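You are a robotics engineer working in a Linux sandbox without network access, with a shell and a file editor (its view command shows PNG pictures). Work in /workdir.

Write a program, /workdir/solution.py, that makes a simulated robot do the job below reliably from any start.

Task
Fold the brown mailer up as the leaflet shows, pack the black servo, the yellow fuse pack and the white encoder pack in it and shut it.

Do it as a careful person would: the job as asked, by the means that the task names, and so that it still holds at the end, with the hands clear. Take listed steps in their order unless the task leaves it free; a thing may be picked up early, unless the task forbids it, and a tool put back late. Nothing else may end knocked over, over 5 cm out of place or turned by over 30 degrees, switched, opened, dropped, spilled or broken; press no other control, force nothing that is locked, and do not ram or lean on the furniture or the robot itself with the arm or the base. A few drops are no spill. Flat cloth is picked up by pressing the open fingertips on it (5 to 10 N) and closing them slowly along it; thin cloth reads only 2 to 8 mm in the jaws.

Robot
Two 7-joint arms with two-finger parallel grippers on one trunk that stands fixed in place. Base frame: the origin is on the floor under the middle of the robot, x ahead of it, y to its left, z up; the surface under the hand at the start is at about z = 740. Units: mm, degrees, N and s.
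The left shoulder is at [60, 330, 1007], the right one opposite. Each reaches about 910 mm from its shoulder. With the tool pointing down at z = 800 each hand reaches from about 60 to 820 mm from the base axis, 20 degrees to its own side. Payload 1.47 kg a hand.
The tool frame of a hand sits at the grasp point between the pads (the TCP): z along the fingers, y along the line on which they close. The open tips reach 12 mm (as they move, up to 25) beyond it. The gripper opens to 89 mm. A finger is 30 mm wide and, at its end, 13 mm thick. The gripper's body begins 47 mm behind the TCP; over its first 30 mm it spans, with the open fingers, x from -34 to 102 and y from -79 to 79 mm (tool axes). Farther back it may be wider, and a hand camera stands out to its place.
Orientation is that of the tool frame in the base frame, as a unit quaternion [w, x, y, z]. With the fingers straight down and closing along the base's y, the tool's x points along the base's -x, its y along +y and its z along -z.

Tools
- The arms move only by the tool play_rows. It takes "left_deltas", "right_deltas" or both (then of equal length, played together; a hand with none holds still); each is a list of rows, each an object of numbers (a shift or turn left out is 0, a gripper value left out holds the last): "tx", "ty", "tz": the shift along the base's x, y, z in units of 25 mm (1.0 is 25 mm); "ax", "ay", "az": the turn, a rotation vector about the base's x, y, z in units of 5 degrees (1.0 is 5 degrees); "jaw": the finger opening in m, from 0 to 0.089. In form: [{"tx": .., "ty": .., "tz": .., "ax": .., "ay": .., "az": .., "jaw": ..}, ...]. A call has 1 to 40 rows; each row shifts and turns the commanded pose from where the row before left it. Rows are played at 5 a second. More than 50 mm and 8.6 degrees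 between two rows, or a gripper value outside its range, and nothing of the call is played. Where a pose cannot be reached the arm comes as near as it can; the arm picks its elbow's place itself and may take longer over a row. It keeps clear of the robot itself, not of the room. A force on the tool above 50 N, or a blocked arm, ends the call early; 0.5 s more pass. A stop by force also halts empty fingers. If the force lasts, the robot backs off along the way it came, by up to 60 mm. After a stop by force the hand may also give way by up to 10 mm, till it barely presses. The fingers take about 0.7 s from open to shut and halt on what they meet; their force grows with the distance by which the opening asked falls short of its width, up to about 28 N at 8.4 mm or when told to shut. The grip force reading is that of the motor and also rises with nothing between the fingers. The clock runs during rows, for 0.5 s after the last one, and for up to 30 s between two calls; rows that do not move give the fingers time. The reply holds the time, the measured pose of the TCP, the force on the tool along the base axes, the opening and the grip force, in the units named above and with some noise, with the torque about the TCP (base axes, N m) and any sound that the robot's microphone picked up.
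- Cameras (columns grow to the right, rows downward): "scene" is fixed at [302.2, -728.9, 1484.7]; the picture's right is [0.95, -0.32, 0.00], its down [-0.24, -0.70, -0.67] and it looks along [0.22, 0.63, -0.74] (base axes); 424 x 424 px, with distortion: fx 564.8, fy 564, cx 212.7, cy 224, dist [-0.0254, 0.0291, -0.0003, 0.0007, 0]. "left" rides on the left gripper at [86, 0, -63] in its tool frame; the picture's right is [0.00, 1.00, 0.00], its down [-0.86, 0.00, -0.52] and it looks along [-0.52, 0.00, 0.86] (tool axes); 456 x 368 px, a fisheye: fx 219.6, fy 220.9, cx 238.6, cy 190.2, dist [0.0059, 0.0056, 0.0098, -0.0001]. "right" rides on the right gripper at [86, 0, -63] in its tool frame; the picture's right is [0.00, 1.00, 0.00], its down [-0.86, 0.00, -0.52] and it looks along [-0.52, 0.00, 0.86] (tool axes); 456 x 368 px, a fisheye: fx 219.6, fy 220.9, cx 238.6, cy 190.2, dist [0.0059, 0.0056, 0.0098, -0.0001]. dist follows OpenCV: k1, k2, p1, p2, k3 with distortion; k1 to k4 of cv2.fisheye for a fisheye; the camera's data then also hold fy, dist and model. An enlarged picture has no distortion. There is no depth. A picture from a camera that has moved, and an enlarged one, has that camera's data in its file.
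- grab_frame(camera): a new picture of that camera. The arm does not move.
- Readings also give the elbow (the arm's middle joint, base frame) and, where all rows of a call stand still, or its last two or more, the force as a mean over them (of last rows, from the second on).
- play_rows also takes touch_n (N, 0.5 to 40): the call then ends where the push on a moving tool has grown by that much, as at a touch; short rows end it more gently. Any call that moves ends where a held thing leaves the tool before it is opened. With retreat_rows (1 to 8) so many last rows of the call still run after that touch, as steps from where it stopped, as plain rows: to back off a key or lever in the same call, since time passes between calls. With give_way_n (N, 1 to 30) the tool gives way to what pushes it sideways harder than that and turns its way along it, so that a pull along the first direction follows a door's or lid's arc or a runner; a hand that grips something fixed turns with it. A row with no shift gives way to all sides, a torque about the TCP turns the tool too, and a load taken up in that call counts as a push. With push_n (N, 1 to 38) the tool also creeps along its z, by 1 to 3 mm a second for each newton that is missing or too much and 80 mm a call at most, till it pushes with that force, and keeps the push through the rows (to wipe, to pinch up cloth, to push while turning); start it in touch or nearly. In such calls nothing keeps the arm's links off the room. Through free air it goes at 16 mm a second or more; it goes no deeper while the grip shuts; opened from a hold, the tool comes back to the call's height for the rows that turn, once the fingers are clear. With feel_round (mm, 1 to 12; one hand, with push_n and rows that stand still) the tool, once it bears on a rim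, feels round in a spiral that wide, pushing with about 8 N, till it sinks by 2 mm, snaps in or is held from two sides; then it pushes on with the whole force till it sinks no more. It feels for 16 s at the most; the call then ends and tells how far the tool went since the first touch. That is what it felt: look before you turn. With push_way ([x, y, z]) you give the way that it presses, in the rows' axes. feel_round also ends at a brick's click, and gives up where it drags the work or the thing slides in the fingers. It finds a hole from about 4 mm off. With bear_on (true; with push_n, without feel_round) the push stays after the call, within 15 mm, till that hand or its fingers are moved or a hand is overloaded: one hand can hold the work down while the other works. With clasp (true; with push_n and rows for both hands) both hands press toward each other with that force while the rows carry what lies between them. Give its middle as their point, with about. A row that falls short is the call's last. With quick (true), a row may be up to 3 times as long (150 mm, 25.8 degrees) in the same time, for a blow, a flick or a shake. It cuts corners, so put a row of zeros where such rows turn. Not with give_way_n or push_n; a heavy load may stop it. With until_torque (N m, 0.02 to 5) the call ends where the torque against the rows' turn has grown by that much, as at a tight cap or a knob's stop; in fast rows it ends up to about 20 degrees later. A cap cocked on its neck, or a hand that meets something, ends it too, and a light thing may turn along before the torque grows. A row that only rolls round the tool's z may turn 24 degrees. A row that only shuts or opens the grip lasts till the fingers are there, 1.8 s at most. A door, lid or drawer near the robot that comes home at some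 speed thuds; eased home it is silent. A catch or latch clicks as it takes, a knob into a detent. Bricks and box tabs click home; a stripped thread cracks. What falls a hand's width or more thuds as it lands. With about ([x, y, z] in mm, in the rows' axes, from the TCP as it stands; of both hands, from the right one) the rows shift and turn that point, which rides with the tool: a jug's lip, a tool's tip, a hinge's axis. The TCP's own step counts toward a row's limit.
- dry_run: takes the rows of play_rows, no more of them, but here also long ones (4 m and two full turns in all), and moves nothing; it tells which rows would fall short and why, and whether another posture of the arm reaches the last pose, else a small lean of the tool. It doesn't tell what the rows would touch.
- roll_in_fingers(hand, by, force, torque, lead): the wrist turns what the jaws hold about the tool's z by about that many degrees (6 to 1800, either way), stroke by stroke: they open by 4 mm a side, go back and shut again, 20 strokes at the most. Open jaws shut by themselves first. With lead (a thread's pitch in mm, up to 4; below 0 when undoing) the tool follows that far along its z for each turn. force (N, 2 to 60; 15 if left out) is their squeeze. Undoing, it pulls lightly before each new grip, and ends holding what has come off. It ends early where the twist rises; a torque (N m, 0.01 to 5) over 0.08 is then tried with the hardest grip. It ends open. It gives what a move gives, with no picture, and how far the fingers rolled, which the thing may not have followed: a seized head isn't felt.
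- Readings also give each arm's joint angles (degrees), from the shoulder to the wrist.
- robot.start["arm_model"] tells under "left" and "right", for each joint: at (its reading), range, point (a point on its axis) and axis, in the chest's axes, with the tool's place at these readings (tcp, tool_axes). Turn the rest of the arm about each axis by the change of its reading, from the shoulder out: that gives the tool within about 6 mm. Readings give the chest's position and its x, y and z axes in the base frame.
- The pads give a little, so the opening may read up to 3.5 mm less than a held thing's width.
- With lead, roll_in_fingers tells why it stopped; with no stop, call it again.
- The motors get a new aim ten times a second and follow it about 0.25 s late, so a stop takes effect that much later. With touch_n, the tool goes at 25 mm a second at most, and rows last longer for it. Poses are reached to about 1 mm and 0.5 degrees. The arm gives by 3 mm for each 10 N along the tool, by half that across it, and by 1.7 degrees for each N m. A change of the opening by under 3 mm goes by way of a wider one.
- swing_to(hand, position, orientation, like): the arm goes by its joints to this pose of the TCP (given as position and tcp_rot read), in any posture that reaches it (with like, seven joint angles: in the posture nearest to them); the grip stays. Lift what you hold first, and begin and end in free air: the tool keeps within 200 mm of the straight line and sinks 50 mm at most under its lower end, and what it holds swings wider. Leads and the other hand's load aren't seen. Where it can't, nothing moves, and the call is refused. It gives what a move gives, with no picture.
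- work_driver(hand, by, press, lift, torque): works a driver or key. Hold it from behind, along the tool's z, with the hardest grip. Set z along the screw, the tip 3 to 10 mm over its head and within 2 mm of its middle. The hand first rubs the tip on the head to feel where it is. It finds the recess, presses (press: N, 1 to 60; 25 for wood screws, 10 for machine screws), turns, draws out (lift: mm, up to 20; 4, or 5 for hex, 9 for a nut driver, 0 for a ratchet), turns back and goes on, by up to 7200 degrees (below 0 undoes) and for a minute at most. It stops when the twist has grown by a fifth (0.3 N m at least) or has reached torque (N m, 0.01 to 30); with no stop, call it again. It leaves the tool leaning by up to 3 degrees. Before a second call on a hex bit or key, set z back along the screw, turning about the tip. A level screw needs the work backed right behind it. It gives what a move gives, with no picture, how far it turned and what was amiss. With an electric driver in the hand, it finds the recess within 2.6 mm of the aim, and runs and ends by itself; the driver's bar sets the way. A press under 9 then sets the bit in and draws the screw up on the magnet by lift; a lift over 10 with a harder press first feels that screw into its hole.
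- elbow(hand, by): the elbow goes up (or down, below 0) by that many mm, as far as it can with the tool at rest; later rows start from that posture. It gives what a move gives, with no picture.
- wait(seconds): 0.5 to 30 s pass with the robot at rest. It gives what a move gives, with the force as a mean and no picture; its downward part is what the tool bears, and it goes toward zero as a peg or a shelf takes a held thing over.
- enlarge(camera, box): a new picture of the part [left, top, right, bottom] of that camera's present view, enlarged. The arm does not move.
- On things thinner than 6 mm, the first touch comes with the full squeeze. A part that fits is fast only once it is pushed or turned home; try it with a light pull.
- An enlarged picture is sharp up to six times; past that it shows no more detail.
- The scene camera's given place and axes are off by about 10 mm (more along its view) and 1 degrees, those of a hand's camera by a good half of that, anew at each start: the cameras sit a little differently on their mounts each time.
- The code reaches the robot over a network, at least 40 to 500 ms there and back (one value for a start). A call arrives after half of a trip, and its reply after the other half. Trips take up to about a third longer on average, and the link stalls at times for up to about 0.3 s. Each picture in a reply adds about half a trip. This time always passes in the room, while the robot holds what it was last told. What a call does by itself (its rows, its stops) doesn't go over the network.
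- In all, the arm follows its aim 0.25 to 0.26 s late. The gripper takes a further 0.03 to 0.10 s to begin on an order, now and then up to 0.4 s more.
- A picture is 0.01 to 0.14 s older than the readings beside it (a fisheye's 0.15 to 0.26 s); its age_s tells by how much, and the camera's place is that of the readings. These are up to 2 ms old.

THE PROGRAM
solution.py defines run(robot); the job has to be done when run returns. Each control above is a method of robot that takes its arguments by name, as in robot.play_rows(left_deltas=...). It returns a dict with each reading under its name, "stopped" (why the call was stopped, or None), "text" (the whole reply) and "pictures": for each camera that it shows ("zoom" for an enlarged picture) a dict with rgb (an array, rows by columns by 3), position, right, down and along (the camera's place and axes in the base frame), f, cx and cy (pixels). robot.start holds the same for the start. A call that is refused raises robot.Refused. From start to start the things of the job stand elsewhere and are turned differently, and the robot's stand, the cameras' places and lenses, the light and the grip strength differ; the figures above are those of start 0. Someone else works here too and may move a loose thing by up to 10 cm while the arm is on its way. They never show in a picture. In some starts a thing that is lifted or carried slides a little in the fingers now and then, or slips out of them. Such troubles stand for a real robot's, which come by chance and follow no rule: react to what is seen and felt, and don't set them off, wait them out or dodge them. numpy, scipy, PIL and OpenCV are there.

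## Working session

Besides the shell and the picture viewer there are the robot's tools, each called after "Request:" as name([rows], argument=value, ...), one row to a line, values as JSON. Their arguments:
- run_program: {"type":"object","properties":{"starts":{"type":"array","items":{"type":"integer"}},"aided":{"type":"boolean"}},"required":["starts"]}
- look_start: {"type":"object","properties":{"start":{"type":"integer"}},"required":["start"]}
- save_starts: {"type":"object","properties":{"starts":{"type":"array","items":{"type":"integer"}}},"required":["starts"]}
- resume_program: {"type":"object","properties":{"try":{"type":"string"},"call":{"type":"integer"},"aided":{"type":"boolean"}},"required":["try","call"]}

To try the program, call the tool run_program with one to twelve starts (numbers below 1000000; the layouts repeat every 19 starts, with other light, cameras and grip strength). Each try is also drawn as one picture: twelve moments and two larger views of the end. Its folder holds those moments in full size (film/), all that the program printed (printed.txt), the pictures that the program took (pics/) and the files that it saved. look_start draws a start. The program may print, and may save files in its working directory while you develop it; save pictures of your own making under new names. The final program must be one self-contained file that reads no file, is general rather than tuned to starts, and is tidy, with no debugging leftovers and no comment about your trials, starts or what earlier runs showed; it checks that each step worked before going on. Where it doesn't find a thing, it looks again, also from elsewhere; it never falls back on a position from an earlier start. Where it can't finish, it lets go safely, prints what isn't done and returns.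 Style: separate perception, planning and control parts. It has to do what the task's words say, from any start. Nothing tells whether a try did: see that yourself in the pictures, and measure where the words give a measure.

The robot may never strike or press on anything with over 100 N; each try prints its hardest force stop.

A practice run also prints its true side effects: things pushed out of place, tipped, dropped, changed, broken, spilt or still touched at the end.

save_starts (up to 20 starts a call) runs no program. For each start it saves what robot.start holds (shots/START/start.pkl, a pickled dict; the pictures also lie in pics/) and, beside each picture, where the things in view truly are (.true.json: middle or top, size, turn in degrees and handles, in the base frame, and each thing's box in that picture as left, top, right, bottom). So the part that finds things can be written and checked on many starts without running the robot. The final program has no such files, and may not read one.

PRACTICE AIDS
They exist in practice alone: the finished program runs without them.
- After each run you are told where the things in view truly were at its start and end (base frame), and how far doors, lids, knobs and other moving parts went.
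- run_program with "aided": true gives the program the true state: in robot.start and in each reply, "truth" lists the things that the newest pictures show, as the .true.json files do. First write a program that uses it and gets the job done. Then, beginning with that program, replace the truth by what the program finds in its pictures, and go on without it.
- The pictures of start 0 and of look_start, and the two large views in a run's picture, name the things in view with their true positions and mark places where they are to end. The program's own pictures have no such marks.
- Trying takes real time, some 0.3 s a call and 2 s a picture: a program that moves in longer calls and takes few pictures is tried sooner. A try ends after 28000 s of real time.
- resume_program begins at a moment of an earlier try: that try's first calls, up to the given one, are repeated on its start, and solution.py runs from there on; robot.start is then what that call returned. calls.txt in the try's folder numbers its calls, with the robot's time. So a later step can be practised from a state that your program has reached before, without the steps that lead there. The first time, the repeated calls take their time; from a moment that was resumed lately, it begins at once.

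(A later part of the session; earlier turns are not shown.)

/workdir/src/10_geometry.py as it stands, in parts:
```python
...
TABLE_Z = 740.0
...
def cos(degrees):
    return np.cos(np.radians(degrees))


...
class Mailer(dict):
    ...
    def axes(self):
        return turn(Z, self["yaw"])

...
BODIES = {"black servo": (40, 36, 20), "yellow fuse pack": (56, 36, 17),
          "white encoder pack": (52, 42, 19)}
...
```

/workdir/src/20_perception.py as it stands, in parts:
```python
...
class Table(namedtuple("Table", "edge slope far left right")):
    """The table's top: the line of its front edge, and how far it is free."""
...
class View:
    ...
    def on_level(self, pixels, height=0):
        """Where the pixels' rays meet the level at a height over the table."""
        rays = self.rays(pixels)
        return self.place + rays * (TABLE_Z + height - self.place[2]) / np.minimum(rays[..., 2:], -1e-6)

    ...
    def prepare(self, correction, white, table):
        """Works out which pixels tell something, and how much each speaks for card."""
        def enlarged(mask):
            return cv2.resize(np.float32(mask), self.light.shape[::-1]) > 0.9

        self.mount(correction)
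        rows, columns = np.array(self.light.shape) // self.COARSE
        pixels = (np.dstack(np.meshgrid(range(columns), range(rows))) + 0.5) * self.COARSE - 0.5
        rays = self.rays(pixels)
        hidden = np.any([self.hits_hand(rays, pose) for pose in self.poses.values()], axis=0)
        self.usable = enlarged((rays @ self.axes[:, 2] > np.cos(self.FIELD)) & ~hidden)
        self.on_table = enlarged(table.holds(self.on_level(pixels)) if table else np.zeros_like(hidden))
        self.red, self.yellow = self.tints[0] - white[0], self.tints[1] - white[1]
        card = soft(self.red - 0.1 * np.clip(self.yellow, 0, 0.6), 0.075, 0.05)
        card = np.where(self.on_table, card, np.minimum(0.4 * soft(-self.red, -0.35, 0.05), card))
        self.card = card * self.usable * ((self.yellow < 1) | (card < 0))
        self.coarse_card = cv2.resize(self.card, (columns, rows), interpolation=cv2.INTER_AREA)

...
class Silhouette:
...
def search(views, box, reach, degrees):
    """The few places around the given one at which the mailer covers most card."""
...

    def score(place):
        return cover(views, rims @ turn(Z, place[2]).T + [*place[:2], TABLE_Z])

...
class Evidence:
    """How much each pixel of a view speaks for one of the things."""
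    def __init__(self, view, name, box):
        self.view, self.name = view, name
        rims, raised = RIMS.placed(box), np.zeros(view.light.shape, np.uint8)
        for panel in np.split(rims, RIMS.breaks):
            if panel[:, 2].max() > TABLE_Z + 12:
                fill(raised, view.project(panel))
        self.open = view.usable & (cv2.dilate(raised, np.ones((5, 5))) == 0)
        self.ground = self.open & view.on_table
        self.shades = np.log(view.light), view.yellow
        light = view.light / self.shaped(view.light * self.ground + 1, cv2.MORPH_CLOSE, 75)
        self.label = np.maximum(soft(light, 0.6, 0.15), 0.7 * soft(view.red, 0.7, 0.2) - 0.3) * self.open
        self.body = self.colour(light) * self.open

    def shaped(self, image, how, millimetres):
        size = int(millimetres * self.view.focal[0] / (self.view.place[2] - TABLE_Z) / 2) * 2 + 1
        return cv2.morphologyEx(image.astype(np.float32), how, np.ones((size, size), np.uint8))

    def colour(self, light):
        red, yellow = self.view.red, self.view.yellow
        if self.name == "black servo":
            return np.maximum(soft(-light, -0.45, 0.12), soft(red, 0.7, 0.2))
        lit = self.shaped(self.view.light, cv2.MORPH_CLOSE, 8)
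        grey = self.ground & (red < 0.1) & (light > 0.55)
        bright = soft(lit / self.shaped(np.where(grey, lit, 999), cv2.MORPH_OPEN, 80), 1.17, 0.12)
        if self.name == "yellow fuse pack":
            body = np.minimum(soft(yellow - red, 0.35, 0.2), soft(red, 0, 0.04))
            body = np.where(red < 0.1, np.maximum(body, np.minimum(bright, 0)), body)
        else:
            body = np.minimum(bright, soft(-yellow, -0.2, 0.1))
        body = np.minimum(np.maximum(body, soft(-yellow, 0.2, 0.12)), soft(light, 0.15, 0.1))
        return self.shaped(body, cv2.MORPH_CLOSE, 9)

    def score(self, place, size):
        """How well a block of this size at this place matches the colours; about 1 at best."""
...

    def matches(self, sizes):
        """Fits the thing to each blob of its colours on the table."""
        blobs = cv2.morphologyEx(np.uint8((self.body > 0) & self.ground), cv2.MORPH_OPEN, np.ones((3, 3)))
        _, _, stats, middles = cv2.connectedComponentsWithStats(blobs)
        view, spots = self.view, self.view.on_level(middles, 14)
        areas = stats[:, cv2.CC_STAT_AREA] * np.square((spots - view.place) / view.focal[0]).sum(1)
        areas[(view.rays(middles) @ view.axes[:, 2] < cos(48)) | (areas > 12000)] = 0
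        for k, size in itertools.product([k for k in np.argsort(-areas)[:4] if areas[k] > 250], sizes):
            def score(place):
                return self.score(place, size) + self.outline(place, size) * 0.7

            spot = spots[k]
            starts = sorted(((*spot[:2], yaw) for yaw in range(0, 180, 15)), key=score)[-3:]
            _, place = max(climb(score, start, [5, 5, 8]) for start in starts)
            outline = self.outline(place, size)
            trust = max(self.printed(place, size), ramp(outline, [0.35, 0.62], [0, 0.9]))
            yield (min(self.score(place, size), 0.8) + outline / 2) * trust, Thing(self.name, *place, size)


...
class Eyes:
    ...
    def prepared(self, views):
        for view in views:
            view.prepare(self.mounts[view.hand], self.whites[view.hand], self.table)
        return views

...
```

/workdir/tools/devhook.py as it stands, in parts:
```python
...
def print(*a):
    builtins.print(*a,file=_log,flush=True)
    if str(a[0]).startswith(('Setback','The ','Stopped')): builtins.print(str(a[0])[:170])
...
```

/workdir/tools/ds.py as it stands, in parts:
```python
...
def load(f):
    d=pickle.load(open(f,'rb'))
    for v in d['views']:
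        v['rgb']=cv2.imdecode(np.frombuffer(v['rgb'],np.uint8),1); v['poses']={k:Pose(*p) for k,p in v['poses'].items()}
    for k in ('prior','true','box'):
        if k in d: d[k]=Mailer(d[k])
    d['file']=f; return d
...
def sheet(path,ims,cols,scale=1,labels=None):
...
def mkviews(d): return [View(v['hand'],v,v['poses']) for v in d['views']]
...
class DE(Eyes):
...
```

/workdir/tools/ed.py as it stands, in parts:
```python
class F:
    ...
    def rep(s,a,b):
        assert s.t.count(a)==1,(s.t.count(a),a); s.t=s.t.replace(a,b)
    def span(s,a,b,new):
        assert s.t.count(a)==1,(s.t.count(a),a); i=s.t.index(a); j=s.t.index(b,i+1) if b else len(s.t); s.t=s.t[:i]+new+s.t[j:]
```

```bash
cd /workdir; sed -n 1,51p tools/truthhook.py | cut -c1-220; grep -n -A14 "## shut" runs/054_start4/log.txt | cut -c1-250; tail -32 runs/054_start6/calls.txt | cut -c1-120; ls runs/054_start6/pics | wc -l
```

```text
# ---- DEV: truth instead of perception, saving all views
import pickle
from scipy.optimize import least_squares
EDGES={0:228,11:228,2:278,3:278,10:278,13:278,14:278,16:278,5:330,18:330,7:428}
CX0=[356,542,370,464,559,486,514,554,518,539,439,412,560,391,421,501,470,549,527]
SHORT=lambda n:''.join({'left':'L','right':'R','lid':'lid','tuck':'tuck','flap':'','wall':'w','wing':'g'}.get(w,w[0]) for w in n.split())
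def brief(b): return '(%.1f,%.1f,%.1f) '%(b['x'],b['y'],b['yaw'])+' '.join('%s=%.0f'%(SHORT(k),v) for k,v in b.items() if k not in('x','y','yaw') and abs(v)>0.6)
def true_box(T,prior):
    b=Mailer(prior); data=[]
    for n,t in T.items():
        if 'now' in t: b[n[13:]]=t['now']
    for n,t in T.items():
        if 'now' in t:
            k=n[13:]; pn=PANELS[k]; u={'front ear':-88.2,'back ear':88.2,'lid wing':172.3}.get(k.split(' ',1)[-1],pn.hinge[0])
            data.append((pn.parent,np.array([u,pn.hinge[1],1.4]),np.array(t['pivot'])))
    if 'brown mailer' in T:
        t=T['brown mailer']; data.append(('base',np.array([0,0,1.4]),np.array(t['centre']))); b.update(x=t['centre'][0],y=t['centre'][1],yaw=t['yaw']+90,rock=t['tilt'])
    if len(data)<3: return b
    keys=('x','y','yaw','rock'); x0=np.array([b[k] for k in keys],float)
    def f(x):
        P=b.but(dict(zip(keys,x))).placed(); return np.r_[np.concatenate([P[n][0]@p+P[n][1]-q for n,p,q in data]),(x-x0)[2:]*[0.7,2]]
    return b.but(dict(zip(keys,map(float,least_squares(f,x0,loss='soft_l1').x))))
class TrueEyes(Eyes):
    n=0
    def views(s,hands):
        out=[]; s.T={}
        for h in hands:
            r=s.robot.grab_frame(camera=h); c=dict(r['pictures'][h]); s.T.update({t['name']:t for t in r.get('truth',[])})
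            c['rgb']=cv2.imencode('.png',c['rgb'])[1].tobytes(); c['hand']=h; c['poses']={k:tuple(s.arms.pose(k)) for k in HANDS}; out.append(c)
        s.all={**getattr(s,'all',{}),**s.T}
        return out
    def save(s,kind,**d):
        TrueEyes.n+=1; d={k:(dict(v) if isinstance(v,Mailer) else v) for k,v in d.items()}
        pickle.dump(dict(kind=kind,T=s.T,**d),open('v%03d_%s.pkl'%(TrueEyes.n,kind),'wb'))
    def find_blank(s,views): s.save('blank',views=views); return true_box(s.all,Mailer())
    def calibrate(s,views,box): b=true_box(s.all,box); s.save('calib',views=views,true=b,all=s.all); print('start',brief(b)); return b
    def find_table(s,views,box):
        c=[t for t in s.robot.start['truth'] if t['name']=='brown mailer'][0]['centre'][0]
        return Table(EDGES.get(int(np.argmin(np.abs(np.array(CX0)-c))),378),0.)
    def find_thing(s,name,views,box):
        t={**{t['name']:t for t in s.robot.start['truth']},**s.all}[name]
        if len(views)==1: s.save('thing',views=views,name=name,box=box); print('   ',name,t['centre'],t['yaw'],t['tilt'],'' if name in s.T else 'UNSEEN')
        return Thing(name,t['centre'][0],t['centre'][1],t['yaw'],SIZES[name])
    def track(s,box,loose):
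        s.last=v=s.views(HANDS); b=true_box(s.T,box); s.save('track',views=v,prior=box,loose=loose,true=b)
        print('  v%d t%.0f'%(TrueEyes.n,s.arms.reply['clock']),brief(b)); return b
    def is_packed(s,name,box):
        t=s.all[name]; p=box.from_base(np.array(t['centre'])); print('   packed',name,p.round(),t['yaw'],t['tilt']); return abs(p[0])<50 and abs(p[1])<70
Eyes=TrueEyes
111:## shut the lid t641
112-   swing right [-130, 24, 138, 132, -17, 67, -88] [4, -18, 0, 133, 0, 65, -85] 3.8s
113-  v52 t651 ag0.98 (469.0,-17.6,-2.3) bw=83 fw=86 Lfe=86 Rfe=89 Rbe=84 Lbe=85 Low=92 Lwt=86 Liw=94 Row=89 Rwt=86 Riw=94 Llidg=96 Rlidg=91 tuck=48 | err [-2.1  0.8 -0.5] Rbe-6 Lbe-4 Lwt+4 Rwt+4 Riw-4
114-   ! t663 [] [[0.0, 1.0, -1.0], [-4.0, -8.0, 22.0]]
115-   swing right [8, -17, -4, 133, -2, 65, -83] [5, -18, -2, 133, -1, 65, -146] 2.1s
116-  v53 t678 ag0.92 (474.7,-16.5,-2.0) bw=84 fw=86 Lfe=85 Rfe=89 Rbe=83 Lbe=85 Low=92 Lwt=86 Liw=94 Row=89 Rwt=86 Riw=94 Llidg=96 Rlidg=91 tuck=88 lid=56 | err [-1.8  0.8 -0. ] Lfe-4 Rwt+4 Riw-4 tuck+42
117-The attempt to shut the lid didn't take.
118-  v54 t681 ag0.94 (474.8,-16.2,-2.1) bw=86 fw=86 Lfe=85 Rfe=89 Rbe=82 Lbe=84 Low=92 Lwt=86 Liw=94 Row=89 Rwt=86 Riw=94 Llidg=96 Rlidg=91 tuck=88 lid=54 | err [-2.   1.2 -0.1] Lfe-5 Rwt+4 Riw-4 tuck+42
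119-   swing right [9, -17, -5, 132, -2, 65, -161] [5, -18, -2, 133, -1, 65, -84] 2.3s
120-  v55 t688 ag0.93 (476.4,-16.4,-2.1) bw=87 fw=85 Lfe=86 Rfe=89 Rbe=82 Lbe=85 Low=92 Lwt=86 Liw=94 Row=89 Rwt=86 Riw=94 Llidg=96 Rlidg=91 tuck=44 lid=53 | err [-0.8  0.6 -0.1] Rbe-8 Lbe-4 Rwt+4 Riw-4
121-   swing right [5, -17, -2, 133, -1, 65, -85] [5, -18, -2, 133, -1, 65, -147] 2.0s
122-  v56 t715 ag0.92 (480.4,-16.0,-2.4) bw=85 fw=85 Lfe=86 Rfe=89 Rbe=81 Lbe=85 Low=92 Lwt=86 Liw=94 Row=89 Rwt=86 Riw=94 Llidg=96 Rlidg=91 tuck=88 lid=57 | err [-1.3  0.4  0.2] Lfe-4 Rwt+4 Riw-4 tuck+42
123-The attempt to shut the lid didn't take.
124-  v57 t718 ag0.93 (480.1,-15.4,-2.6) bw=87 fw=86 Lfe=85 Rfe=89 Rbe=81 Lbe=84 Low=92 Lwt=86 Liw=94 Row=89 Rwt=86 Riw=94 Llidg=96 Rlidg=91 tuck=88 lid=55 | err [-1.8  1.1 -0. ] Lfe-4 Rwt+4 Riw-4 tuck+41
125-   swing right [9, -17, -5, 132, -2, 65, -162] [5, -18, -2, 133, -1, 65, -84] 2.3s
362 671.0 s grab_frame
363 671.3 s grab_frame
364 673.9 s play_rows
365 675.6 s play_rows
366 682.7 s play_rows
367 685.0 s play_rows
368 686.7 s play_rows
369 687.8 s play_rows
370 689.2 s play_rows
371 690.3 s play_rows
372 692.6 s play_rows
373 693.8 s swing_to
374 694.0 s grab_frame
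375 694.3 s grab_frame
376 697.7 s play_rows
377 701.8 s swing_to
378 704.4 s play_rows
379 704.6 s grab_frame
380 704.9 s grab_frame
381 706.7 s play_rows
382 711.8 s play_rows
383 713.1 s play_rows
384 716.8 s play_rows
385 718.6 s play_rows
386 720.9 s play_rows
387 724.6 s wait
388 725.9 s play_rows
389 728.5 s play_rows
390 730.6 s swing_to
391 733.4 s play_rows
392 733.6 s grab_frame
393 733.8 s grab_frame
188
```

```bash
cd /workdir; for s in 0 1 4 6 9 10 12 13 14 17; do grep -A6 "## shut" runs/054_start$s/log.txt | grep "  v" | head -2| sed 's/Lfe.*lid=/lid=/; s/Rfe=[0-9]* //' | cut -c1-230; done; cat tools/ed.py
```

```text
  v57 t766 ag0.98 (470.6,-19.4,2.2) bw=84 fw=88 Lfe=85 Rbe=84 Lbe=85 Low=90 Lwt=86 Liw=94 Row=88 Rwt=86 Riw=94 Llidg=96 Rlidg=91 tuck=50 | err [ 1.3 -0.7  0.2] Rbe-6 Lbe-5
  v58 t796 ag0.98 (465.6,-20.3,2.1) bw=85 fw=86 lid=94 | err [ 0.7 -0.2  0.2] Lfe-5 Rbe-6
  v47 t639 ag0.96 (480.4,36.6,3.1) bw=83 fw=89 Lfe=84 Rbe=85 Lbe=84 Low=91 Lwt=86 Liw=94 Row=89 Rwt=86 Riw=94 Llidg=96 Rlidg=94 tuck=50 | err [ 0.1  0.6 -0.1] Rbe-5 Lbe-5 Rwt+4 Riw-4
  v48 t668 ag0.97 (479.6,37.0,3.3) bw=85 fw=87 lid=89 | err [0.1 0.7 0.1] Lfe-6 Rbe-6 Rwt+4 Riw-4
  v52 t651 ag0.98 (469.0,-17.6,-2.3) bw=83 fw=86 Lfe=86 Rbe=84 Lbe=85 Low=92 Lwt=86 Liw=94 Row=89 Rwt=86 Riw=94 Llidg=96 Rlidg=91 tuck=48 | err [-2.1  0.8 -0.5] Rbe-6 Lbe-4 Lwt+4 Rwt+4 Riw-4
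  v53 t678 ag0.92 (474.7,-16.5,-2.0) bw=84 fw=86 lid=56 | err [-1.8  0.8 -0. ] Lfe-4 Rwt+4 Riw-4 tuck+42
  v52 t704 ag0.91 (476.6,-15.0,-4.5) bw=84 fw=89 Lfe=85 Rbe=84 Lbe=84 Low=90 Lwt=86 Liw=94 Row=88 Rwt=86 Riw=94 Llidg=94 Rlidg=92 tuck=49 | err [-1.3  0.8 -0.6] Rbe-5 Lbe-6
  v53 t733 ag0.97 (483.5,-17.6,-4.4) bw=85 fw=87 lid=94 | err [ 0.1  0.1 -0.3] Lfe-5 lid+4
  v47 t612 ag0.98 (481.1,-37.0,-0.6) bw=83 fw=87 Lfe=83 Rbe=84 Lbe=84 Low=89 Lwt=86 Liw=94 Row=89 Rwt=86 Riw=94 Llidg=93 Rlidg=92 tuck=47 | err [ 1.  -0.3 -0.3] Rbe-5 Lbe-6
  v48 t639 ag0.97 (479.4,-38.2,-0.4) bw=85 fw=85 lid=96 | err [0.6 0.  0.3] Lfe-6 Rbe-5
  v57 t748 ag0.97 (464.9,-16.9,0.8) bw=82 fw=87 Lfe=85 Rbe=84 Lbe=84 Low=90 Lwt=86 Liw=94 Row=89 Rwt=86 Riw=94 Llidg=96 Rlidg=99 tuck=46 | err [ 1.1  0.7 -0.1] Rbe-5 Lbe-5 Lwt+6 Liw-5 Rwt+5 Riw-5
  v58 t776 ag0.96 (468.9,-17.8,0.9) bw=84 fw=86 lid=96 | err [ 0.6  0.3 -0. ] Lfe-5 Lwt+6 Liw-5 Rwt+5 Riw-5 lid+6
  v54 t719 ag0.89 (485.7,-0.4,1.7) bw=84 fw=87 Lfe=85 Rbe=86 Lbe=85 Low=90 Lwt=86 Liw=94 Row=90 Rwt=86 Riw=94 Llidg=94 Rlidg=93 tuck=48 | err [2.3 1.  1.1] Rbe-4 Lbe-4
  v55 t749 ag0.95 (482.8,-1.3,2.1) bw=84 fw=86 lid=89 | err [-0.3 -0.3  0.2] Lfe-5 Rbe-4
  v49 t694 ag0.78 (464.2,-14.1,-0.1) bw=84 fw=87 Lfe=89 Rbe=86 Lbe=84 Low=89 Lwt=86 Liw=94 Row=90 Rwt=86 Riw=94 Llidg=93 Rlidg=95 tuck=47 | err [-0.9  2.9  0. ] Rbe-4 Lbe-6 Rlidg+4
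  v50 t723 ag0.97 (461.3,-15.1,0.1) bw=86 fw=85 lid=93 | err [-0.8  1.7 -0.2] Rfe-4 Rbe-5 Rlidg+4
  v67 t976 ag0.96 (474.1,-19.0,0.6) bw=84 fw=88 Lfe=87 Rbe=86 Lbe=84 Low=90 Lwt=86 Liw=94 Row=90 Rwt=86 Riw=94 Llidg=95 Rlidg=96 tuck=51 | err [ 0.8  1.2 -0.2] Rbe-4 Lbe-6 Rlidg+5
  v68 t1008 ag0.97 (471.6,-19.5,0.8) bw=85 fw=86 lid=94 | err [0.9 0.4 0.1] Rbe-5 Rlidg+5
  v62 t728 ag0.89 (476.1,-23.3,2.2) bw=84 fw=87 Lfe=83 Rbe=84 Lbe=83 Low=89 Lwt=86 Liw=94 Row=89 Rwt=86 Riw=94 Llidg=95 Rlidg=94 tuck=48 | err [ 0.3  1.  -0.7] Rbe-5 Lbe-6
  v63 t756 ag0.98 (476.4,-23.1,2.3) bw=85 fw=85 lid=94 | err [0.8 0.8 0.2] Lfe-6 Rfe-4 Rbe-6 Lbe-6
class F:
    def __init__(s,n): s.p='/workdir/src/'+{'g':'10_geometry','p':'20_perception','l':'30_planning','c':'40_control','j':'50_job'}[n]+'.py'; s.t=open(s.p).read()
    def __enter__(s): return s
    def __exit__(s,e,*a):
        if e is None: open(s.p,'w').write(s.t)
    def rep(s,a,b):
        assert s.t.count(a)==1,(s.t.count(a),a); s.t=s.t.replace(a,b)
    def span(s,a,b,new):
        assert s.t.count(a)==1,(s.t.count(a),a); i=s.t.index(a); j=s.t.index(b,i+1) if b else len(s.t); s.t=s.t[:i]+new+s.t[j:]
```

```bash
cd /workdir; cat > tools/errs.py <<'E'
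import sys,re,glob,numpy as np,collections
D=collections.OrderedDict()
for run in sys.argv[1:]:
  for f in sorted(glob.glob(f'/workdir/runs/{run}_start*/log.txt')):
    step='';k=0
    for l in open(f):
        if l.startswith('##'): step=l[3:].rsplit(' t',1)[0].replace('the ',''); k=0; continue
        m=re.match(r'  (v\d+) t\d+ ag([\d.]+) (\S+) (.*?)\| err \[(.*?)\](.*)$',l)
        if m:
            k+=1; bw=re.search(r'bw([+-]\d+)',m[6])
            D.setdefault((step,min(k,4)),[]).append([*map(float,m[5].split()),float(m[2]),int(bw[1]) if bw else 0])
for k,v in D.items():
    v=np.array(v); print('%-24s%d n%2d x %4.1f %4.1f y %4.1f %4.1f yaw %4.1f %4.1f ag %.2f bw %d %d'%(k[0][:24],k[1],len(v),v[:,0].min(),v[:,0].max(),v[:,1].min(),v[:,1].max(),v[:,2].min(),v[:,2].max(),v[:,3].min(),v[:,4].min(),v[:,4].max()))
E
python3 tools/errs.py 054
```

```text
crease back wall        1 n10 x -2.0  0.9 y -0.5  2.2 yaw -0.3  0.5 ag 0.97 bw 0 0
crease back wall        2 n10 x -2.2  0.9 y -0.5  1.9 yaw -0.2  0.3 ag 0.97 bw 0 0
crease back wall        3 n10 x -2.3  1.3 y -0.2  1.5 yaw -0.3  0.2 ag 0.96 bw 0 0
crease back wall        4 n25 x -2.1  2.2 y -0.3  1.5 yaw -0.3  0.3 ag 0.86 bw 0 0
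raise front wall        1 n10 x -0.4  2.4 y -0.7  2.0 yaw -0.2  0.3 ag 0.85 bw 0 0
raise front wall        2 n10 x -1.3  1.3 y -0.1  1.6 yaw -0.3  0.3 ag 0.93 bw 0 0
raise back wall         1 n10 x  0.2  1.0 y  0.4  2.5 yaw -0.4  0.2 ag 0.80 bw 0 0
raise back wall         2 n10 x -0.5  1.3 y  0.4  1.8 yaw -0.6  0.2 ag 0.83 bw 0 0
raise back wall         3 n 4 x -0.9  1.3 y  0.9  1.6 yaw -0.7  0.2 ag 0.89 bw 0 0
fold right ears in      1 n10 x -0.1  1.4 y -0.9  1.7 yaw -0.5  0.3 ag 0.85 bw 0 0
fold right ears in      2 n10 x -0.1  1.4 y -1.2  2.0 yaw -0.5  0.5 ag 0.89 bw 0 0
fold right ears in      3 n10 x  0.1  1.5 y -1.2  2.1 yaw -0.5  0.4 ag 0.87 bw 0 0
fold left ears in       1 n10 x -2.4  1.4 y -1.0  1.5 yaw -0.4  0.4 ag 0.89 bw 0 0
fold left ears in       2 n10 x -2.2  1.0 y -0.9  2.0 yaw -0.5  0.6 ag 0.85 bw 0 0
fold left ears in       3 n10 x -3.3  1.0 y -1.1  1.5 yaw -0.2  0.5 ag 0.85 bw 0 0
roll left side in       1 n10 x -2.5  1.7 y -0.9  2.1 yaw -0.5  0.5 ag 0.79 bw 0 0
roll left side in       2 n10 x -0.0  4.2 y -0.6  2.7 yaw -0.2  0.9 ag 0.83 bw 0 0
roll left side in       3 n10 x -1.4  5.3 y -0.9  1.6 yaw -1.0  0.3 ag 0.89 bw 0 0
roll right side in      1 n10 x  0.4  2.5 y -0.6  2.5 yaw -0.5  0.3 ag 0.81 bw 0 0
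roll right side in      2 n10 x -0.4  4.0 y -1.0  1.6 yaw -0.9  0.2 ag 0.86 bw 0 4
roll right side in      3 n10 x -2.1  7.6 y -0.3  2.1 yaw -0.2  0.8 ag 0.86 bw 0 0
pack black servo        1 n10 x -2.4  0.7 y -0.5  1.6 yaw -0.5  0.2 ag 0.94 bw 0 0
pack yellow fuse pack   1 n10 x -2.0  0.5 y -0.8  1.5 yaw -0.4  0.1 ag 0.92 bw 0 0
pack white encoder pack 1 n10 x -2.0  0.9 y -0.7  1.7 yaw -0.1  0.6 ag 0.92 bw 0 0
fold left lid wing in   1 n10 x -1.3  2.8 y -0.7  1.6 yaw -0.5  0.5 ag 0.87 bw 0 0
fold left lid wing in   2 n10 x -0.6  2.6 y -0.4  2.0 yaw -0.6  0.5 ag 0.82 bw 0 0
fold left lid wing in   3 n10 x -2.3  3.5 y -1.3  1.2 yaw -0.7  0.3 ag 0.86 bw 0 0
fold right lid wing in  1 n10 x -0.6  3.3 y -0.8  1.7 yaw -0.3  0.9 ag 0.77 bw 0 0
fold right lid wing in  2 n10 x  0.3  4.2 y -1.3  1.3 yaw -0.4  0.6 ag 0.83 bw 0 0
fold right lid wing in  3 n10 x  0.2  5.0 y -0.9  1.8 yaw -0.3  1.0 ag 0.81 bw 0 0
bend tuck flap          1 n10 x -1.0  3.8 y -0.2  2.6 yaw -0.8  0.3 ag 0.79 bw 0 0
bend tuck flap          2 n10 x -2.0  5.0 y -0.6  1.6 yaw -0.4  0.5 ag 0.78 bw 0 0
bend tuck flap          3 n10 x -3.1  1.3 y -1.5  1.6 yaw -0.6  0.6 ag 0.94 bw 0 0
shut lid                1 n10 x -2.1  2.3 y -0.7  2.9 yaw -0.7  1.1 ag 0.78 bw 0 0
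shut lid                2 n10 x -1.8  0.9 y -0.3  1.7 yaw -0.3  0.3 ag 0.92 bw 0 0
raise front wall        3 n 2 x  0.8  0.8 y  0.4  0.5 yaw  0.2  0.2 ag 0.92 bw 0 0
raise front wall        4 n 9 x  0.4  1.3 y  0.3  1.0 yaw -0.0  0.2 ag 0.89 bw 0 0
raise back wall         4 n 1 x  0.5  0.5 y  1.2  1.2 yaw -0.4 -0.4 ag 0.91 bw 0 0
make room for blank     1 n 1 x  1.1  1.1 y  0.5  0.5 yaw -0.0 -0.0 ag 0.98 bw 0 0
pack white encoder pack 2 n 1 x  0.7  0.7 y  0.5  0.5 yaw  0.1  0.1 ag 0.97 bw 0 0
pack white encoder pack 3 n 1 x  0.9  0.9 y  1.0  1.0 yaw  0.0  0.0 ag 0.96 bw 0 0
shut lid                3 n 1 x -2.0 -2.0 y  1.2  1.2 yaw -0.1 -0.1 ag 0.94 bw 0 0
shut lid                4 n 8 x -2.1 -0.8 y  0.4  1.1 yaw -0.2  0.2 ag 0.92 bw 0 0
```

```bash
cd /workdir; cat tools/t_things.py tools/ds.py | cut -c1-240; grep -n "white" runs/054_start17/log.txt | cut -c1-200
```

```text
exec(open('/workdir/tools/ds.py').read())
cv2.setNumThreads(1)
from multiprocessing import Pool
def draw(v,rgb,t,col):
    im=rgb
    for h in (0,t.size[2]):
        c=np.array([(-1,-1,1),(1,-1,1),(1,1,1),(-1,1,1)])*[t.size[0]/2,t.size[1]/2,h]@turn(Z,t.yaw).T+t.foot
        cv2.polylines(im,[np.int32(v.project(c)*16)],True,col,1,cv2.LINE_AA,4)
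def one(run):
    E=cached(run); out=[]
    jobs=[(files(run,'calib')[0],n) for n in BODIES]+[(f,None) for f in files(run,'thing')]
    for f,n in jobs:
        d=load(f); V=E.prepared(mkviews(d)); kind='survey' if n else 'close'; T=d['all'] if n else d['T']; n=n or d['name']; box=fixrock(d.get('box',d.get('true')))
        if n not in T: continue
        tt=T[n]; M=[]
        for k,v in enumerate(V):
            ev=Evidence(v,n,box); M+=[(float(a),float(np.linalg.norm(t.foot-v.place)),tuple(t),k,[round(float(g(t[1:4],t.size)),2) for g in (ev.score,ev.outline,ev.printed)]) for a,t in ev.matches([BODIES[n]])]
        out.append((kind,n,f,tt,M))
    return out
if __name__=='__main__':
    with Pool(2) as p: R=sum(p.map(one,[r for r in RUNS if r.replace('050','052')==r or r.replace('050','052') not in RUNS],1),[])
    pickle.dump(R,open('/tmp/things.pkl','wb'))
    S={}; bad=[]
    for kind,n,f,tt,M in R:
        isok=lambda m:np.hypot(m[2][1]-tt['centre'][0],m[2][2]-tt['centre'][1])<25
        ok=[m for m in M if isok(m)]; no=[m for m in M if not isok(m)]
        best=max(ok,key=lambda m:m[0]-m[1]/1000) if ok else None
        e=(best[0],best[2][1]-tt['centre'][0],best[2][2]-tt['centre'][1],wrap(best[2][3]-tt['yaw'],180)) if best else (0,99,99,99)
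        S.setdefault((kind,n),[]).append((*e,max([m[0] for m in no]+[-1])))
        if no and max(no)[0]>0.35: bad.append((max(no)[0],n,f,max(no),'F'))
        if e[0]<0.8: bad.append((1.5,n,f,best or (0,0,(n,*tt['centre'][:2],tt['yaw'],BODIES[n]),0),'weak'))
    for k,A in sorted(S.items()):
        A=np.array(A); print(k,len(A),'score min/med %.2f %.2f'%(A[:,0].min(),np.median(A[:,0])),'false max %.2f'%A[:,4].max(),'err med',np.median(abs(A[:,1:4]),0).round(1),'max',abs(A[:,1:4]).max(0).round(1))
    ims=[];L=[]; seen={}
    for _,n,f,m,why in sorted(bad,key=lambda b:-b[0]):
        key=(n,f[-9:],why); seen[key]=seen.get(key,0)+1
        if seen[key]>4 or len(ims)>=16: continue
        d=load(f); v=cached(f.split('/')[-2]).prepared(mkviews(d))[m[3]]; im=np.uint8(255*(d['views'][m[3]]['rgb']/255)**0.7); draw(v,im,Thing(*m[2]),(0,255,255)); ims.append(im); L.append('%s %s %s %.2f'%(f.split('runs/')[1][:-10],n[:5],wh
    if ims: sheet('/tmp/bad.png',ims,4,1,L)
"""dataset access + program source"""
import sys,glob,pickle,time,os,numpy as np,cv2
exec(''.join(open(f).read() for f in sorted(glob.glob('/workdir/src/*.py'))))
def load(f):
    d=pickle.load(open(f,'rb'))
    for v in d['views']:
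        v['rgb']=cv2.imdecode(np.frombuffer(v['rgb'],np.uint8),1); v['poses']={k:Pose(*p) for k,p in v['poses'].items()}
    for k in ('prior','true','box'):
        if k in d: d[k]=Mailer(d[k])
    d['file']=f; return d
def files(run,kind='*'): return sorted(glob.glob(f'/workdir/runs/{run}/v*_{kind}.pkl'))
def sheet(path,ims,cols,scale=1,labels=None):
    ims=[cv2.resize(i,None,fx=scale,fy=scale,interpolation=cv2.INTER_AREA if scale<1 else cv2.INTER_LINEAR) for i in ims]
    h=max(i.shape[0] for i in ims); w=max(i.shape[1] for i in ims); o=np.zeros((h*-(-len(ims)//cols),w*cols,3),np.uint8)
    for k,i in enumerate(ims):
        if i.ndim==2: i=np.dstack([i]*3)
        i=np.ascontiguousarray(i)
        if labels: cv2.putText(i,str(labels[k]),(3,13),0,0.45,(255,0,0),1)
        o[k//cols*h:k//cols*h+i.shape[0],k%cols*w:k%cols*w+i.shape[1]]=i
    cv2.imwrite(path,o[...,::-1])
SHORT=lambda n:''.join({'left':'L','right':'R','lid':'lid','tuck':'tuck','flap':'','wall':'w','wing':'g'}.get(w,w[0]) for w in n.split())
def brief(b): return '(%.1f,%.1f,%.1f) '%(b['x'],b['y'],b['yaw'])+' '.join('%s=%.0f'%(SHORT(k),v) for k,v in b.items() if k not in('x','y','yaw') and abs(v)>0.6)
def mkviews(d): return [View(v['hand'],v,v['poses']) for v in d['views']]
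def fixrock(b):
    b=Mailer(b)
    if 'rock' in b: b['rocked']=float(b.pop('rock')>12)
    return b
class DE(Eyes):
    def __init__(s): Eyes.__init__(s,None,None)
    def views(s,hands): return s.prepared(s.cur)
RUNS=[os.path.basename(os.path.dirname(f)) for f in sorted(glob.glob('/workdir/runs/*/v002_calib.pkl'))]
def eyes_for(run):
    E=DE(); d=load(files(run,'calib')[0]); V=E.prepared(mkviews(d)); b0=E.find_blank(V[:2]); b=E.calibrate(E.prepared(V),b0); return E,V,b0,b,d
def overlay(v,box,rgb):
    im=cv2.resize(np.uint8(255*(rgb/255)**0.7),None,fx=2,fy=2); im[~cv2.resize(np.uint8(v.usable),None,fx=2,fy=2).astype(bool),2]=160
    for p in np.split(v.project(RIMS.placed(box)),RIMS.breaks): cv2.polylines(im,[np.int32((p*2+0.5)*16)],True,(0,255,255),1,cv2.LINE_AA,4)
    s=Silhouette(v,box,4)
    for p,w,o,t in zip(s.target,s.weight,s.offset,s.on_table): cv2.circle(im,tuple(np.int32(p*2+1).tolist()),2,(0,255,0) if w>0.4 and abs(o)<1.8 else (255,0,0) if t else (255,255,0),-1)
    return im
def cached(run):
    m,w,t=pickle.load(open('/workdir/tools/cache.pkl','rb'))[run]; E=DE(); E.mounts,E.whites,E.table=m,w,Table(*t); return E
7:  v5 white encoder pack ([586.0, -262.0, 161.0], (52, 42, 19)) err [1. 2. 0.] tilt 0
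87:## pack the white encoder pack t540
88:  v40 white encoder pack None [585.0, -264.0, 749.0]
89:  v41 white encoder pack ([586.0, -263.0, 160.0], (52, 42, 19)) err [ 1.  1. -1.] tilt 0
90:  v42 white encoder pack ([586.0, -262.0, 160.0], (52, 42, 19)) err [ 1.  2. -1.] tilt 0
91:  v43 white encoder pack None [585.0, -264.0, 749.0]
92:Setback while trying to pack the white encoder pack: the white encoder pack is no longer where it was seen
96:   packed white encoder pack False [[2076, 1572], [2128, 1956], [0, 0]] (array([  93., -247.,    9.]), -19.0, 0)
97:  v47 white encoder pack ([585.0, -263.0, 161.0], (52, 42, 19)) err [0. 1. 0.] tilt 0
98:  v48 white encoder pack ([591.0, -245.0, 134.0], (42, 19, 52)) err [  6.  19. -27.] tilt 0
99:  v49 white encoder pack ([586.0, -263.0, 160.0], (52, 42, 19)) err [ 1.  1. -1.] tilt 0
100:  v50 white encoder pack ([585.0, -263.0, 161.0], (52, 42, 19)) err [0. 1. 0.] tilt 0
101:    held white encoder pack 52.3 lean 0 head 110
102:    held white encoder pack 51.9 lean 0 head -3
104:   packed white encoder pack True [[728, 1836], [940, 1648], [1668, 1948]] (array([-18.,  29.,  12.]), 94.0, 0)
```

```bash
cd /workdir; cat >> tools/ds.py <<'E'
def own(d):
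    E=DE(); m,w,t=d['eyes']; E.mounts,E.whites,E.table=m,w,t and Table(*t); return E
E
cat > /tmp/a.py <<'E'
exec(open('/workdir/tools/ds.py').read())
ims=[]
for n in (40,43,48):
    d=load(f'/workdir/runs/054_start17/v0{n}_thing.pkl'); E=own(d); v=E.prepared(mkviews(d))[0]; ev=Evidence(v,d['name'],d['box'])
    ims+=[np.uint8(255*(d['views'][0]['rgb']/255)**0.7),np.uint8(127+127*ev.body)]
    t=d['all'][d['name']]; pl=(*t['centre'][:2],t['yaw']); sz=BODIES[d['name']]
    print([(round(a,2),np.round(t[1:4])) for a,t in ev.matches([sz])],[round(float(g(pl,sz)),2) for g in (ev.score,ev.outline,ev.printed)])
sheet('/tmp/a.png',ims[0::2]+ims[1::2],3)
E
python3 /tmp/a.py
```

```text
[(np.float32(0.13), array([ 600., -197.,  165.])), (np.float32(0.05), array([ 726., -365.,  166.]))] [0.81, 0.58, 1.0]
[(np.float32(0.06), array([ 582., -179.,   76.]))] [0.88, 0.76, 1.0]
[(np.float32(0.01), array([ 578., -176.,  133.]))] [0.9, 0.77, 1.0]
```

View /tmp/a.png

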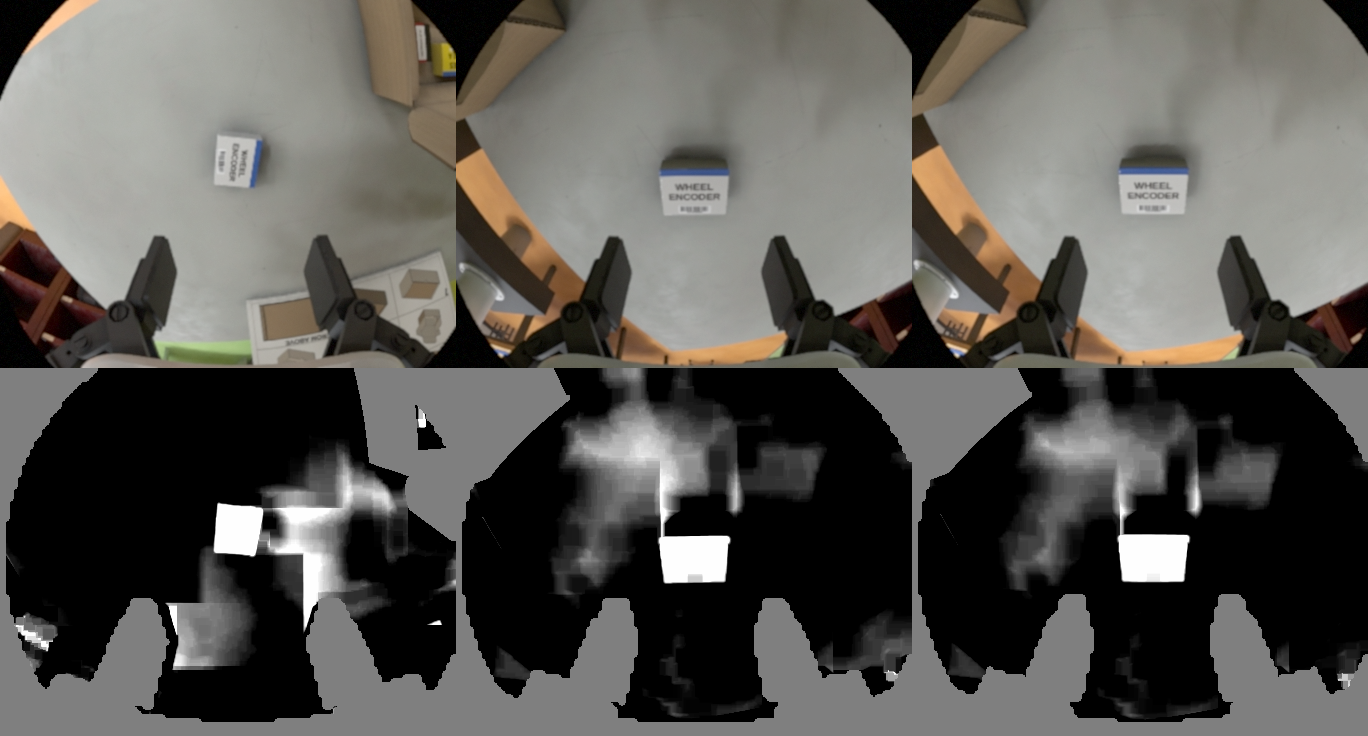

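```bash
cd /workdir; cp -r src old/src_054; cat > /tmp/e.py <<'E'
exec(open('/workdir/tools/ed.py').read())
with F('p') as f:
    f.span('''    def shaped(self, image, how, millimetres):''','''    def colour(self''','''    def shaped(self, image, how, millimetres):
        size = int(millimetres * self.scale / 2) * 2 + 1
        return cv2.morphologyEx(image.astype(np.float32), how, np.ones((size, size), np.uint8))

''')
    f.rep('''        self.view, self.name = view, name
''','''        self.view, self.name = view, name
        self.scale = view.focal[0] / (view.place[2] - TABLE_Z)
''')
    f.span('''    def matches(self, sizes):''','''            def score(place):''','''    def spots(self):
        """The few spots of the table where the thing's colours stand out most."""
        def blurred(image, millimetres):
            return cv2.GaussianBlur(np.float32(image), (0, 0), millimetres * self.scale)

        body = np.where(self.ground, self.body, np.minimum(self.body, 0))
        peaks = (blurred(body, 5) - blurred(np.maximum(body, 0), 22) * 0.7) * self.view.central
        for _ in range(4):
            _, height, _, pixel = cv2.minMaxLoc(peaks)
            if height > 0.05:
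                cv2.circle(peaks, pixel, int(35 * self.scale), 0, -1)
                near = np.linalg.norm(np.argwhere(body > 0)[:, ::-1] - pixel, axis=1) < 30 * self.scale
                yield self.view.on_level(np.argwhere(body > 0)[near, ::-1].mean(0), 14)

    def matches(self, sizes):
        """Fits the thing to each of these spots."""
        for spot, size in itertools.product(self.spots(), sizes):
''')
    f.rep('''            spot = spots[k]
''','')
    f.rep('''        self.on_table = enlarged(table.holds''','''        self.central = enlarged(rays @ self.axes[:, 2] > cos(48))
        self.on_table = enlarged(table.holds''')
E
python3 /tmp/e.py; sed -i "s/E=cached(run); out=\[\]/E=own(load(files(run,'thing')[0])) if 'eyes' in load(files(run,'thing')[0]) else cached(run); out=[]/; s/v=cached(f.split('\/')\[-2\])/v=(own(load(files(f.split('\/')[-2],'thing')[0])) if 'eyes' in d else cached(f.split('\/')[-2]))/" tools/t_things.py
sed -i "s/^RUNS=.*/RUNS=[r for r in [os.path.basename(os.path.dirname(f)) for f in sorted(glob.glob('\/workdir\/runs\/*\/v002_calib.pkl'))] if r[:3] not in ('053','055')]/" tools/ds.py
sed -i "s/        if n not in T: continue/        if n not in T or kind=='close' and len(V)>1: continue/" tools/t_things.py
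time python3 tools/t_things.py
```

```text
multiprocessing.pool.RemoteTraceback: 
"""
Traceback (most recent call last):
  File "/workdir/tools/t_things.py", line 10, in one
    E=own(load(files(run,'thing')[0])) if 'eyes' in load(files(run,'thing')[0]) else cached(run); out=[]
                                                         ~~~~~~~~~~~~~~~~~~^^^
IndexError: list index out of range
"""

The above exception was the direct cause of the following exception:

Traceback (most recent call last):
  File "/workdir/tools/t_things.py", line 21, in <module>
    with Pool(2) as p: R=sum(p.map(one,[r for r in RUNS if r.replace('050','052')==r or r.replace('050','052') not in RUNS],1),[])
                             ~~~~~^^^^^^^^^^^^^^^^^^^^^^^^^^^^^^^^^^^^^^^^^^^^^^^^^^^^^^^^^^^^^^^^^^^^^^^^^^^^^^^^^^^^^^^^^^^^
IndexError: list index out of range

real	6m9.762s
user	11m40.600s
sys	0m5.499s
```

```bash
cd /workdir; sed -i "s/E=own(load(files(run,'thing')\[0\])) if 'eyes' in load(files(run,'thing')\[0\]) else cached(run)/E=own(load(files(run,'thing')[0])) if run>'054' else cached(run)/" tools/t_things.py; (python3 tools/t_things.py > /tmp/things.out 2>&1 &) ; sleep 5; cat runs/054_start4/log.txt | sed -n 8,30p | cut -c1-150; grep -c . /dev/null; for s in 6 10 17; do grep -A12 "## crease" runs/054_start$s/log.txt | grep "  v" | cut -c1-46 | tr '\n' ' '; echo; done
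```

```text
   Q l 4:20 -19:25 -2:10 90:132 -5:2 64:70 -156:-56 r 4:83 -20:17 -50:6 102:133 -14:2 61:76 -157:-68
## make room for the blank t15
   Q
## crease the back wall t15
  v6 t29 ag0.99 (556.7,-42.1,-33.9)  | err [-2.  -0.1  0.1] 
  v7 t46 ag0.98 (513.1,-23.0,-17.9)  | err [-2.2  0.2 -0. ] 
  v8 t49 ag0.98 (513.1,-23.0,-17.7)  | err [-2.3  0.1  0.1] 
  v9 t62 ag0.97 (494.3,-18.9,-9.2)  | err [-1.8  0.  -0. ] 
  v10 t74 ag0.97 (484.9,-17.5,-4.9)  | err [-2.1 -0.1  0.1] 
  v11 t86 ag0.97 (479.2,-19.1,-1.5)  | err [-2.1  0.   0. ] 
  v12 t97 ag0.98 (475.9,-19.9,-0.7)  | err [-2.1  0.1  0. ] 
   swing right [-1, -18, 4, 133, 1, 64, -150] [2, -18, 1, 133, 0, 65, 3] 3.8s
  v13 t108 ag0.95 (476.4,-20.2,-0.8)  | err [-2.  -0.1 -0.2] 
  v14 t135 ag0.86 (477.6,-20.2,-0.5) r=1 bw=29 | err [-0.7  0.3 -0. ] 
   Q l -10:27 -21:49 6:64 78:152 -81:8 16:67 -152:-59 r -1:14 -17:36 1:16 101:133 -8:13 29:64 -150:17
## raise the front wall t135
  v15 t142 ag0.85 (477.5,-20.4,-0.4) r=1 bw=29 | err [-0.4  0.1 -0. ] 
   ! t171 ['stopped in row 3 (right hand): the held thing left the tool; the commanded pose is now the measured one'] 
  v16 t174 ag0.96 (482.4,-19.6,-0.8) bw=28 fw=90 Lfe=-11 Rfe=-11 | err [-1.3  0.1 -0.1] fw+7 Lfe-5 Rfe-5
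   Q l 17:47 -18:21 -12:27 129:154 -101:-5 -2:45 -142:-38 r 13:23 27:36 8:12 97:103 1:13 47:65 16:31
## raise the back wall t174
   swing left [35, -20, -29, 133, -11, 65, -154] [-4, -18, 6, 133, 2, 65, 90] 5.6s
   swing right [7, -18, -4, 134, -2, 64, 5] [0, -18, 3, 133, 1, 65, 93] 2.5s
0
  v9 t62 ag0.98 (514.4,-12.4,-11.2)  | err [0.   v10 t76 ag0.97 (483.8,-20.3,-4.0)  | err [-0   v11 t88 ag0.97 (481.3,-19.9,-1.9)  | err [ 0   v12 t100 ag0.97 (479.9,-18.9,-0.8)  | err [-   v13 t111 ag0.97 (479.8,-18.1,-1.0)  | err [-   v14 t139 ag0.97 (476.9,-21.2,0.2) r=1 bw=28    v15 t147 ag0.95 (477.4,-21.6,0.2) r=1 bw=28  
  v9 t62 ag0.98 (439.4,-19.3,-32.8)  | err [0.   v10 t77 ag0.97 (405.8,-38.2,-10.1)  | err [0   v11 t90 ag0.97 (397.6,-38.1,-5.7)  | err [0.   v12 t102 ag0.96 (392.2,-39.2,-3.7)  | err [    v13 t114 ag0.97 (389.0,-38.4,-2.8)  | err [0   v14 t126 ag0.96 (384.2,-38.6,-1.3)  | err [0   v15 t136 ag0.96 (384.8,-38.9,-1.4)  | err [0   v16 t164 ag0.92 (387.2,-38.4,-1.2) r=1 bw=31 
  v9 t63 ag0.98 (549.9,28.6,15.5)  | err [0.9    v10 t78 ag0.98 (489.0,-21.3,5.3)  | err [0.4   v11 t90 ag0.98 (486.9,-21.7,3.9)  | err [0.1   v12 t101 ag0.97 (483.3,-20.8,2.3)  | err [ 1   v13 t112 ag0.98 (482.5,-20.6,1.8)  | err [0.   v14 t123 ag0.97 (482.7,-20.5,1.7)  | err [ 0   v15 t150 ag0.94 (478.6,-24.3,3.1) r=1 bw=29    v16 t159 ag0.92 (479.0,-24.6,3.1) r=1 bw=29  
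```

```bash
cd /workdir; cat /tmp/things.out; cat tools/mock.py | cut -c1-200 | head -100
```

```text
"""offline run with a perfect robot: transit clearance and IK margins"""
import sys,pickle,numpy as np,glob
src=''.join(open(f).read() for f in sorted(glob.glob('/workdir/src/*.py')))
exec(src)
G={}; exec(open('/workdir/tools/chk.py').read(),G)
def hpts(P):
    lo,hi=hand_blocks(P.jaw); o=[]
    for a,b in zip(lo,hi):
        g=np.stack(np.meshgrid(*[np.linspace(p,q,int((q-p)/25)+2) for p,q in zip(a,b)]),-1).reshape(-1,3); o.append(g)
    return np.vstack(o)@P.R.T+P.p
def dist(pts,P):
    lo,hi=hand_blocks(P.jaw); l=((pts-P.p)@P.R)[:,None]; return np.linalg.norm(np.maximum(0,np.maximum(lo-l,l-hi)),axis=2).min()
import os; TW=int(os.environ.get('TW',0))
class Mock:
    class Refused(Exception): pass
    def __init__(s,ik):
        s.P={h:Pose(np.array([440,180*SIDE[h],1010.]),hand_axes(h),89) for h in HANDS}; s.t=0; s.start=s.reply(); s.free=False; s.rep={}; s.ik=ik; s.n=0; s.calls=0
    def reply(s,stopped=None,text=''):
        r=dict(stopped=stopped,text='heard: click',clock=s.t)
        for h,P in s.P.items():
            q=Rotation.from_matrix(P.R).as_quat(); r.update({h+'_position':P.p,h+'_tcp_rot':[q[3],*q[:3]],h+'_gripper_width':P.jaw,h+'_contact_force':[0,0,0],h+'_joint angles':[0,0,TW*(h in getattr(s,
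        return r
    def rec(s,k,v):
        fr=sys._getframe(); 
        while fr and not (fr.f_code.co_name in STEPF): fr=fr.f_back
        key=(s.step,k); 
        if key not in s.rep or v<s.rep[key][0]: s.rep[key]=(v,src.split('\n')[fr.f_lineno-1].strip()[:70] if fr else '')
    def play_rows(s,**kw):
        rows={h:kw[h+'_deltas'] for h in HANDS if h+'_deltas' in kw}; n=len(next(iter(rows.values()))); assert n<=40 and all(len(r)==n for r in rows.values()); s.calls+=1
        s.tw=set(getattr(s,'tw',()))|set(rows)
        for i in range(n):
            for h in rows:
                r=rows[h][i]; d=np.array([r.get(k,0) for k in('tx','ty','tz')])*25; a=np.array([r.get(k,0) for k in('ax','ay','az')])*5
                assert np.linalg.norm(d)<=50 and np.linalg.norm(a)<=8.6,(d,a)
                if 'touch_n' in kw and kw['touch_n']!=6 and i>=n//2 and n<8 or kw.get('touch_n')==14 and i==5: return s.reply('stopped in row %d (x): as much as was asked'%(i+1))
                P=s.P[h]; j=r.get('jaw',P.jaw/1000)*1000
                if j==0 and s.held and h in s.job.pinching: j=s.held
                s.P[h]=P=Pose(P.p+d,turn(a)@P.R,j)
                if not (np.any(d) or np.any(a)): continue
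                pts=hpts(P); s.rec('hands',dist(pts,s.P[OTHER[h]])-30)
                m=pts[:,0]<160
                if m.any(): s.rec(h[0]+' beam',np.hypot(np.maximum(0,pts[:,0]-160),np.maximum(0,pts[:,2]-740)).min()-20)
                if s.free and s.job.box is not None: s.rec(h[0]+' box',clearance([P],s.job.box)-20)
                s.n+=1
                if s.ik and s.n%s.ik==0:
                    q,e=G['natural'](h,P.p,P.R); s.rec(h[0]+' reach',1-e); s.rec(h[0]+' q6',min(q[5]+85,170-q[5])); s.rec(h[0]+' q7',172-abs(q[6])); s.rec(h[0]+' q4',min(q[3]-25,160-q[3]))
            s.t+=0.2
        s.t+=0.7; return s.reply()
    def swing_to(s,hand,position,orientation,like):
        w,x,y,z=orientation; s.P[hand]=Pose(np.array(position),Rotation.from_quat([x,y,z,w]).as_matrix(),s.P[hand].jaw); s.t+=3; s.tw=set(getattr(s,'tw',()))-{hand}; return s.reply()
    def wait(s,seconds): s.t+=seconds; return s.reply()
    def dry_run(s,**kw): return dict(text='every row is in reach')
STEPF={'survey','park','pack','drag_to_edge','stand_by_at_edge','crease_back','raise_front','raise_back','fold_ears','roll_side','fold_wing','bend_tuck','shut'}
def simulate(box,edge,things,ik=0,y=None):
    rb=Mock(ik); rb.held=0; looks=[0]
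    class E:
        def __init__(s,*a): pass
        def views(s,h): looks[0]+=len(h); return list(h)
        def find_blank(s,v): return box
        def calibrate(s,v,b): return b
        table=Table(edge,0.,edge+470,450,-620)
        def find_thing(s,n,v,b,*a): return things[n]
        def track(s,b,l): looks[0]+=2; return b
        def is_packed(s,*a): return True
    globals()['Eyes']=E; job=rb.job=Job(rb)
    tr=job.arms.travel
    def travel(*a,**k): rb.free=True; tr(*a,**k); rb.free=False
    job.arms.travel=travel; ins=job.insist
    def insist(what,*a): rb.step=what; ins(what,*a)
    job.insist=insist
    job.check_held=lambda *a:None
    sd=job.carry
    def set_down(hand,name,grasp,way,pose):
        sd(hand,name,grasp,way,pose); print('   put',name,pose.p.round()) if not way else 0; things[name]=things[name]._replace(x=pose.p[0],y=pose.p[1])
    job.carry=set_down
    if y is not None:
        cp=choose_places
        def cp2(*a):
            P=cp(*a); P.at_back['y']=P.at_work['y']=y; return P
        globals()['choose_places']=cp2
    job.carry_out()
    if y is not None: globals()['choose_places']=cp
    print('edge',edge,'at',[(round(p['x']),p['y']) for p in job.places[:3]],'t %.0f calls %d pics %d'%(rb.t,rb.calls,looks[0]))
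    for (st,k),(v,l) in rb.rep.items():
        if v<0: print('  %-28s %-8s %5.0f  %s'%(st,k,v,l))
def layout(i):
    import json; T={}
    for c in ('scene','left','right'):
        for t in json.load(open(f'/workdir/shots/{i}/pics/000_{c}.true.json'))['things']: T[t['name']]=t
    m=T['brown mailer']; E={0:228,11:228,2:278,3:278,10:278,13:278,14:278,16:278,5:330,18:330,7:428}
    return Mailer(x=m['centre'][0],y=m['centre'][1],yaw=m['yaw']+90),E.get(i,378),{n:Thing(n,*T[n]['centre'][:2],T[n]['yaw'],BODIES[n]) for n in BODIES}
if __name__=='__main__':
    for i in sys.argv[2:]:
        i,*y=i.split(':'); print('== layout',i); simulate(*layout(int(i)),ik=int(sys.argv[1]),y=float(y[0]) if y else None)
```

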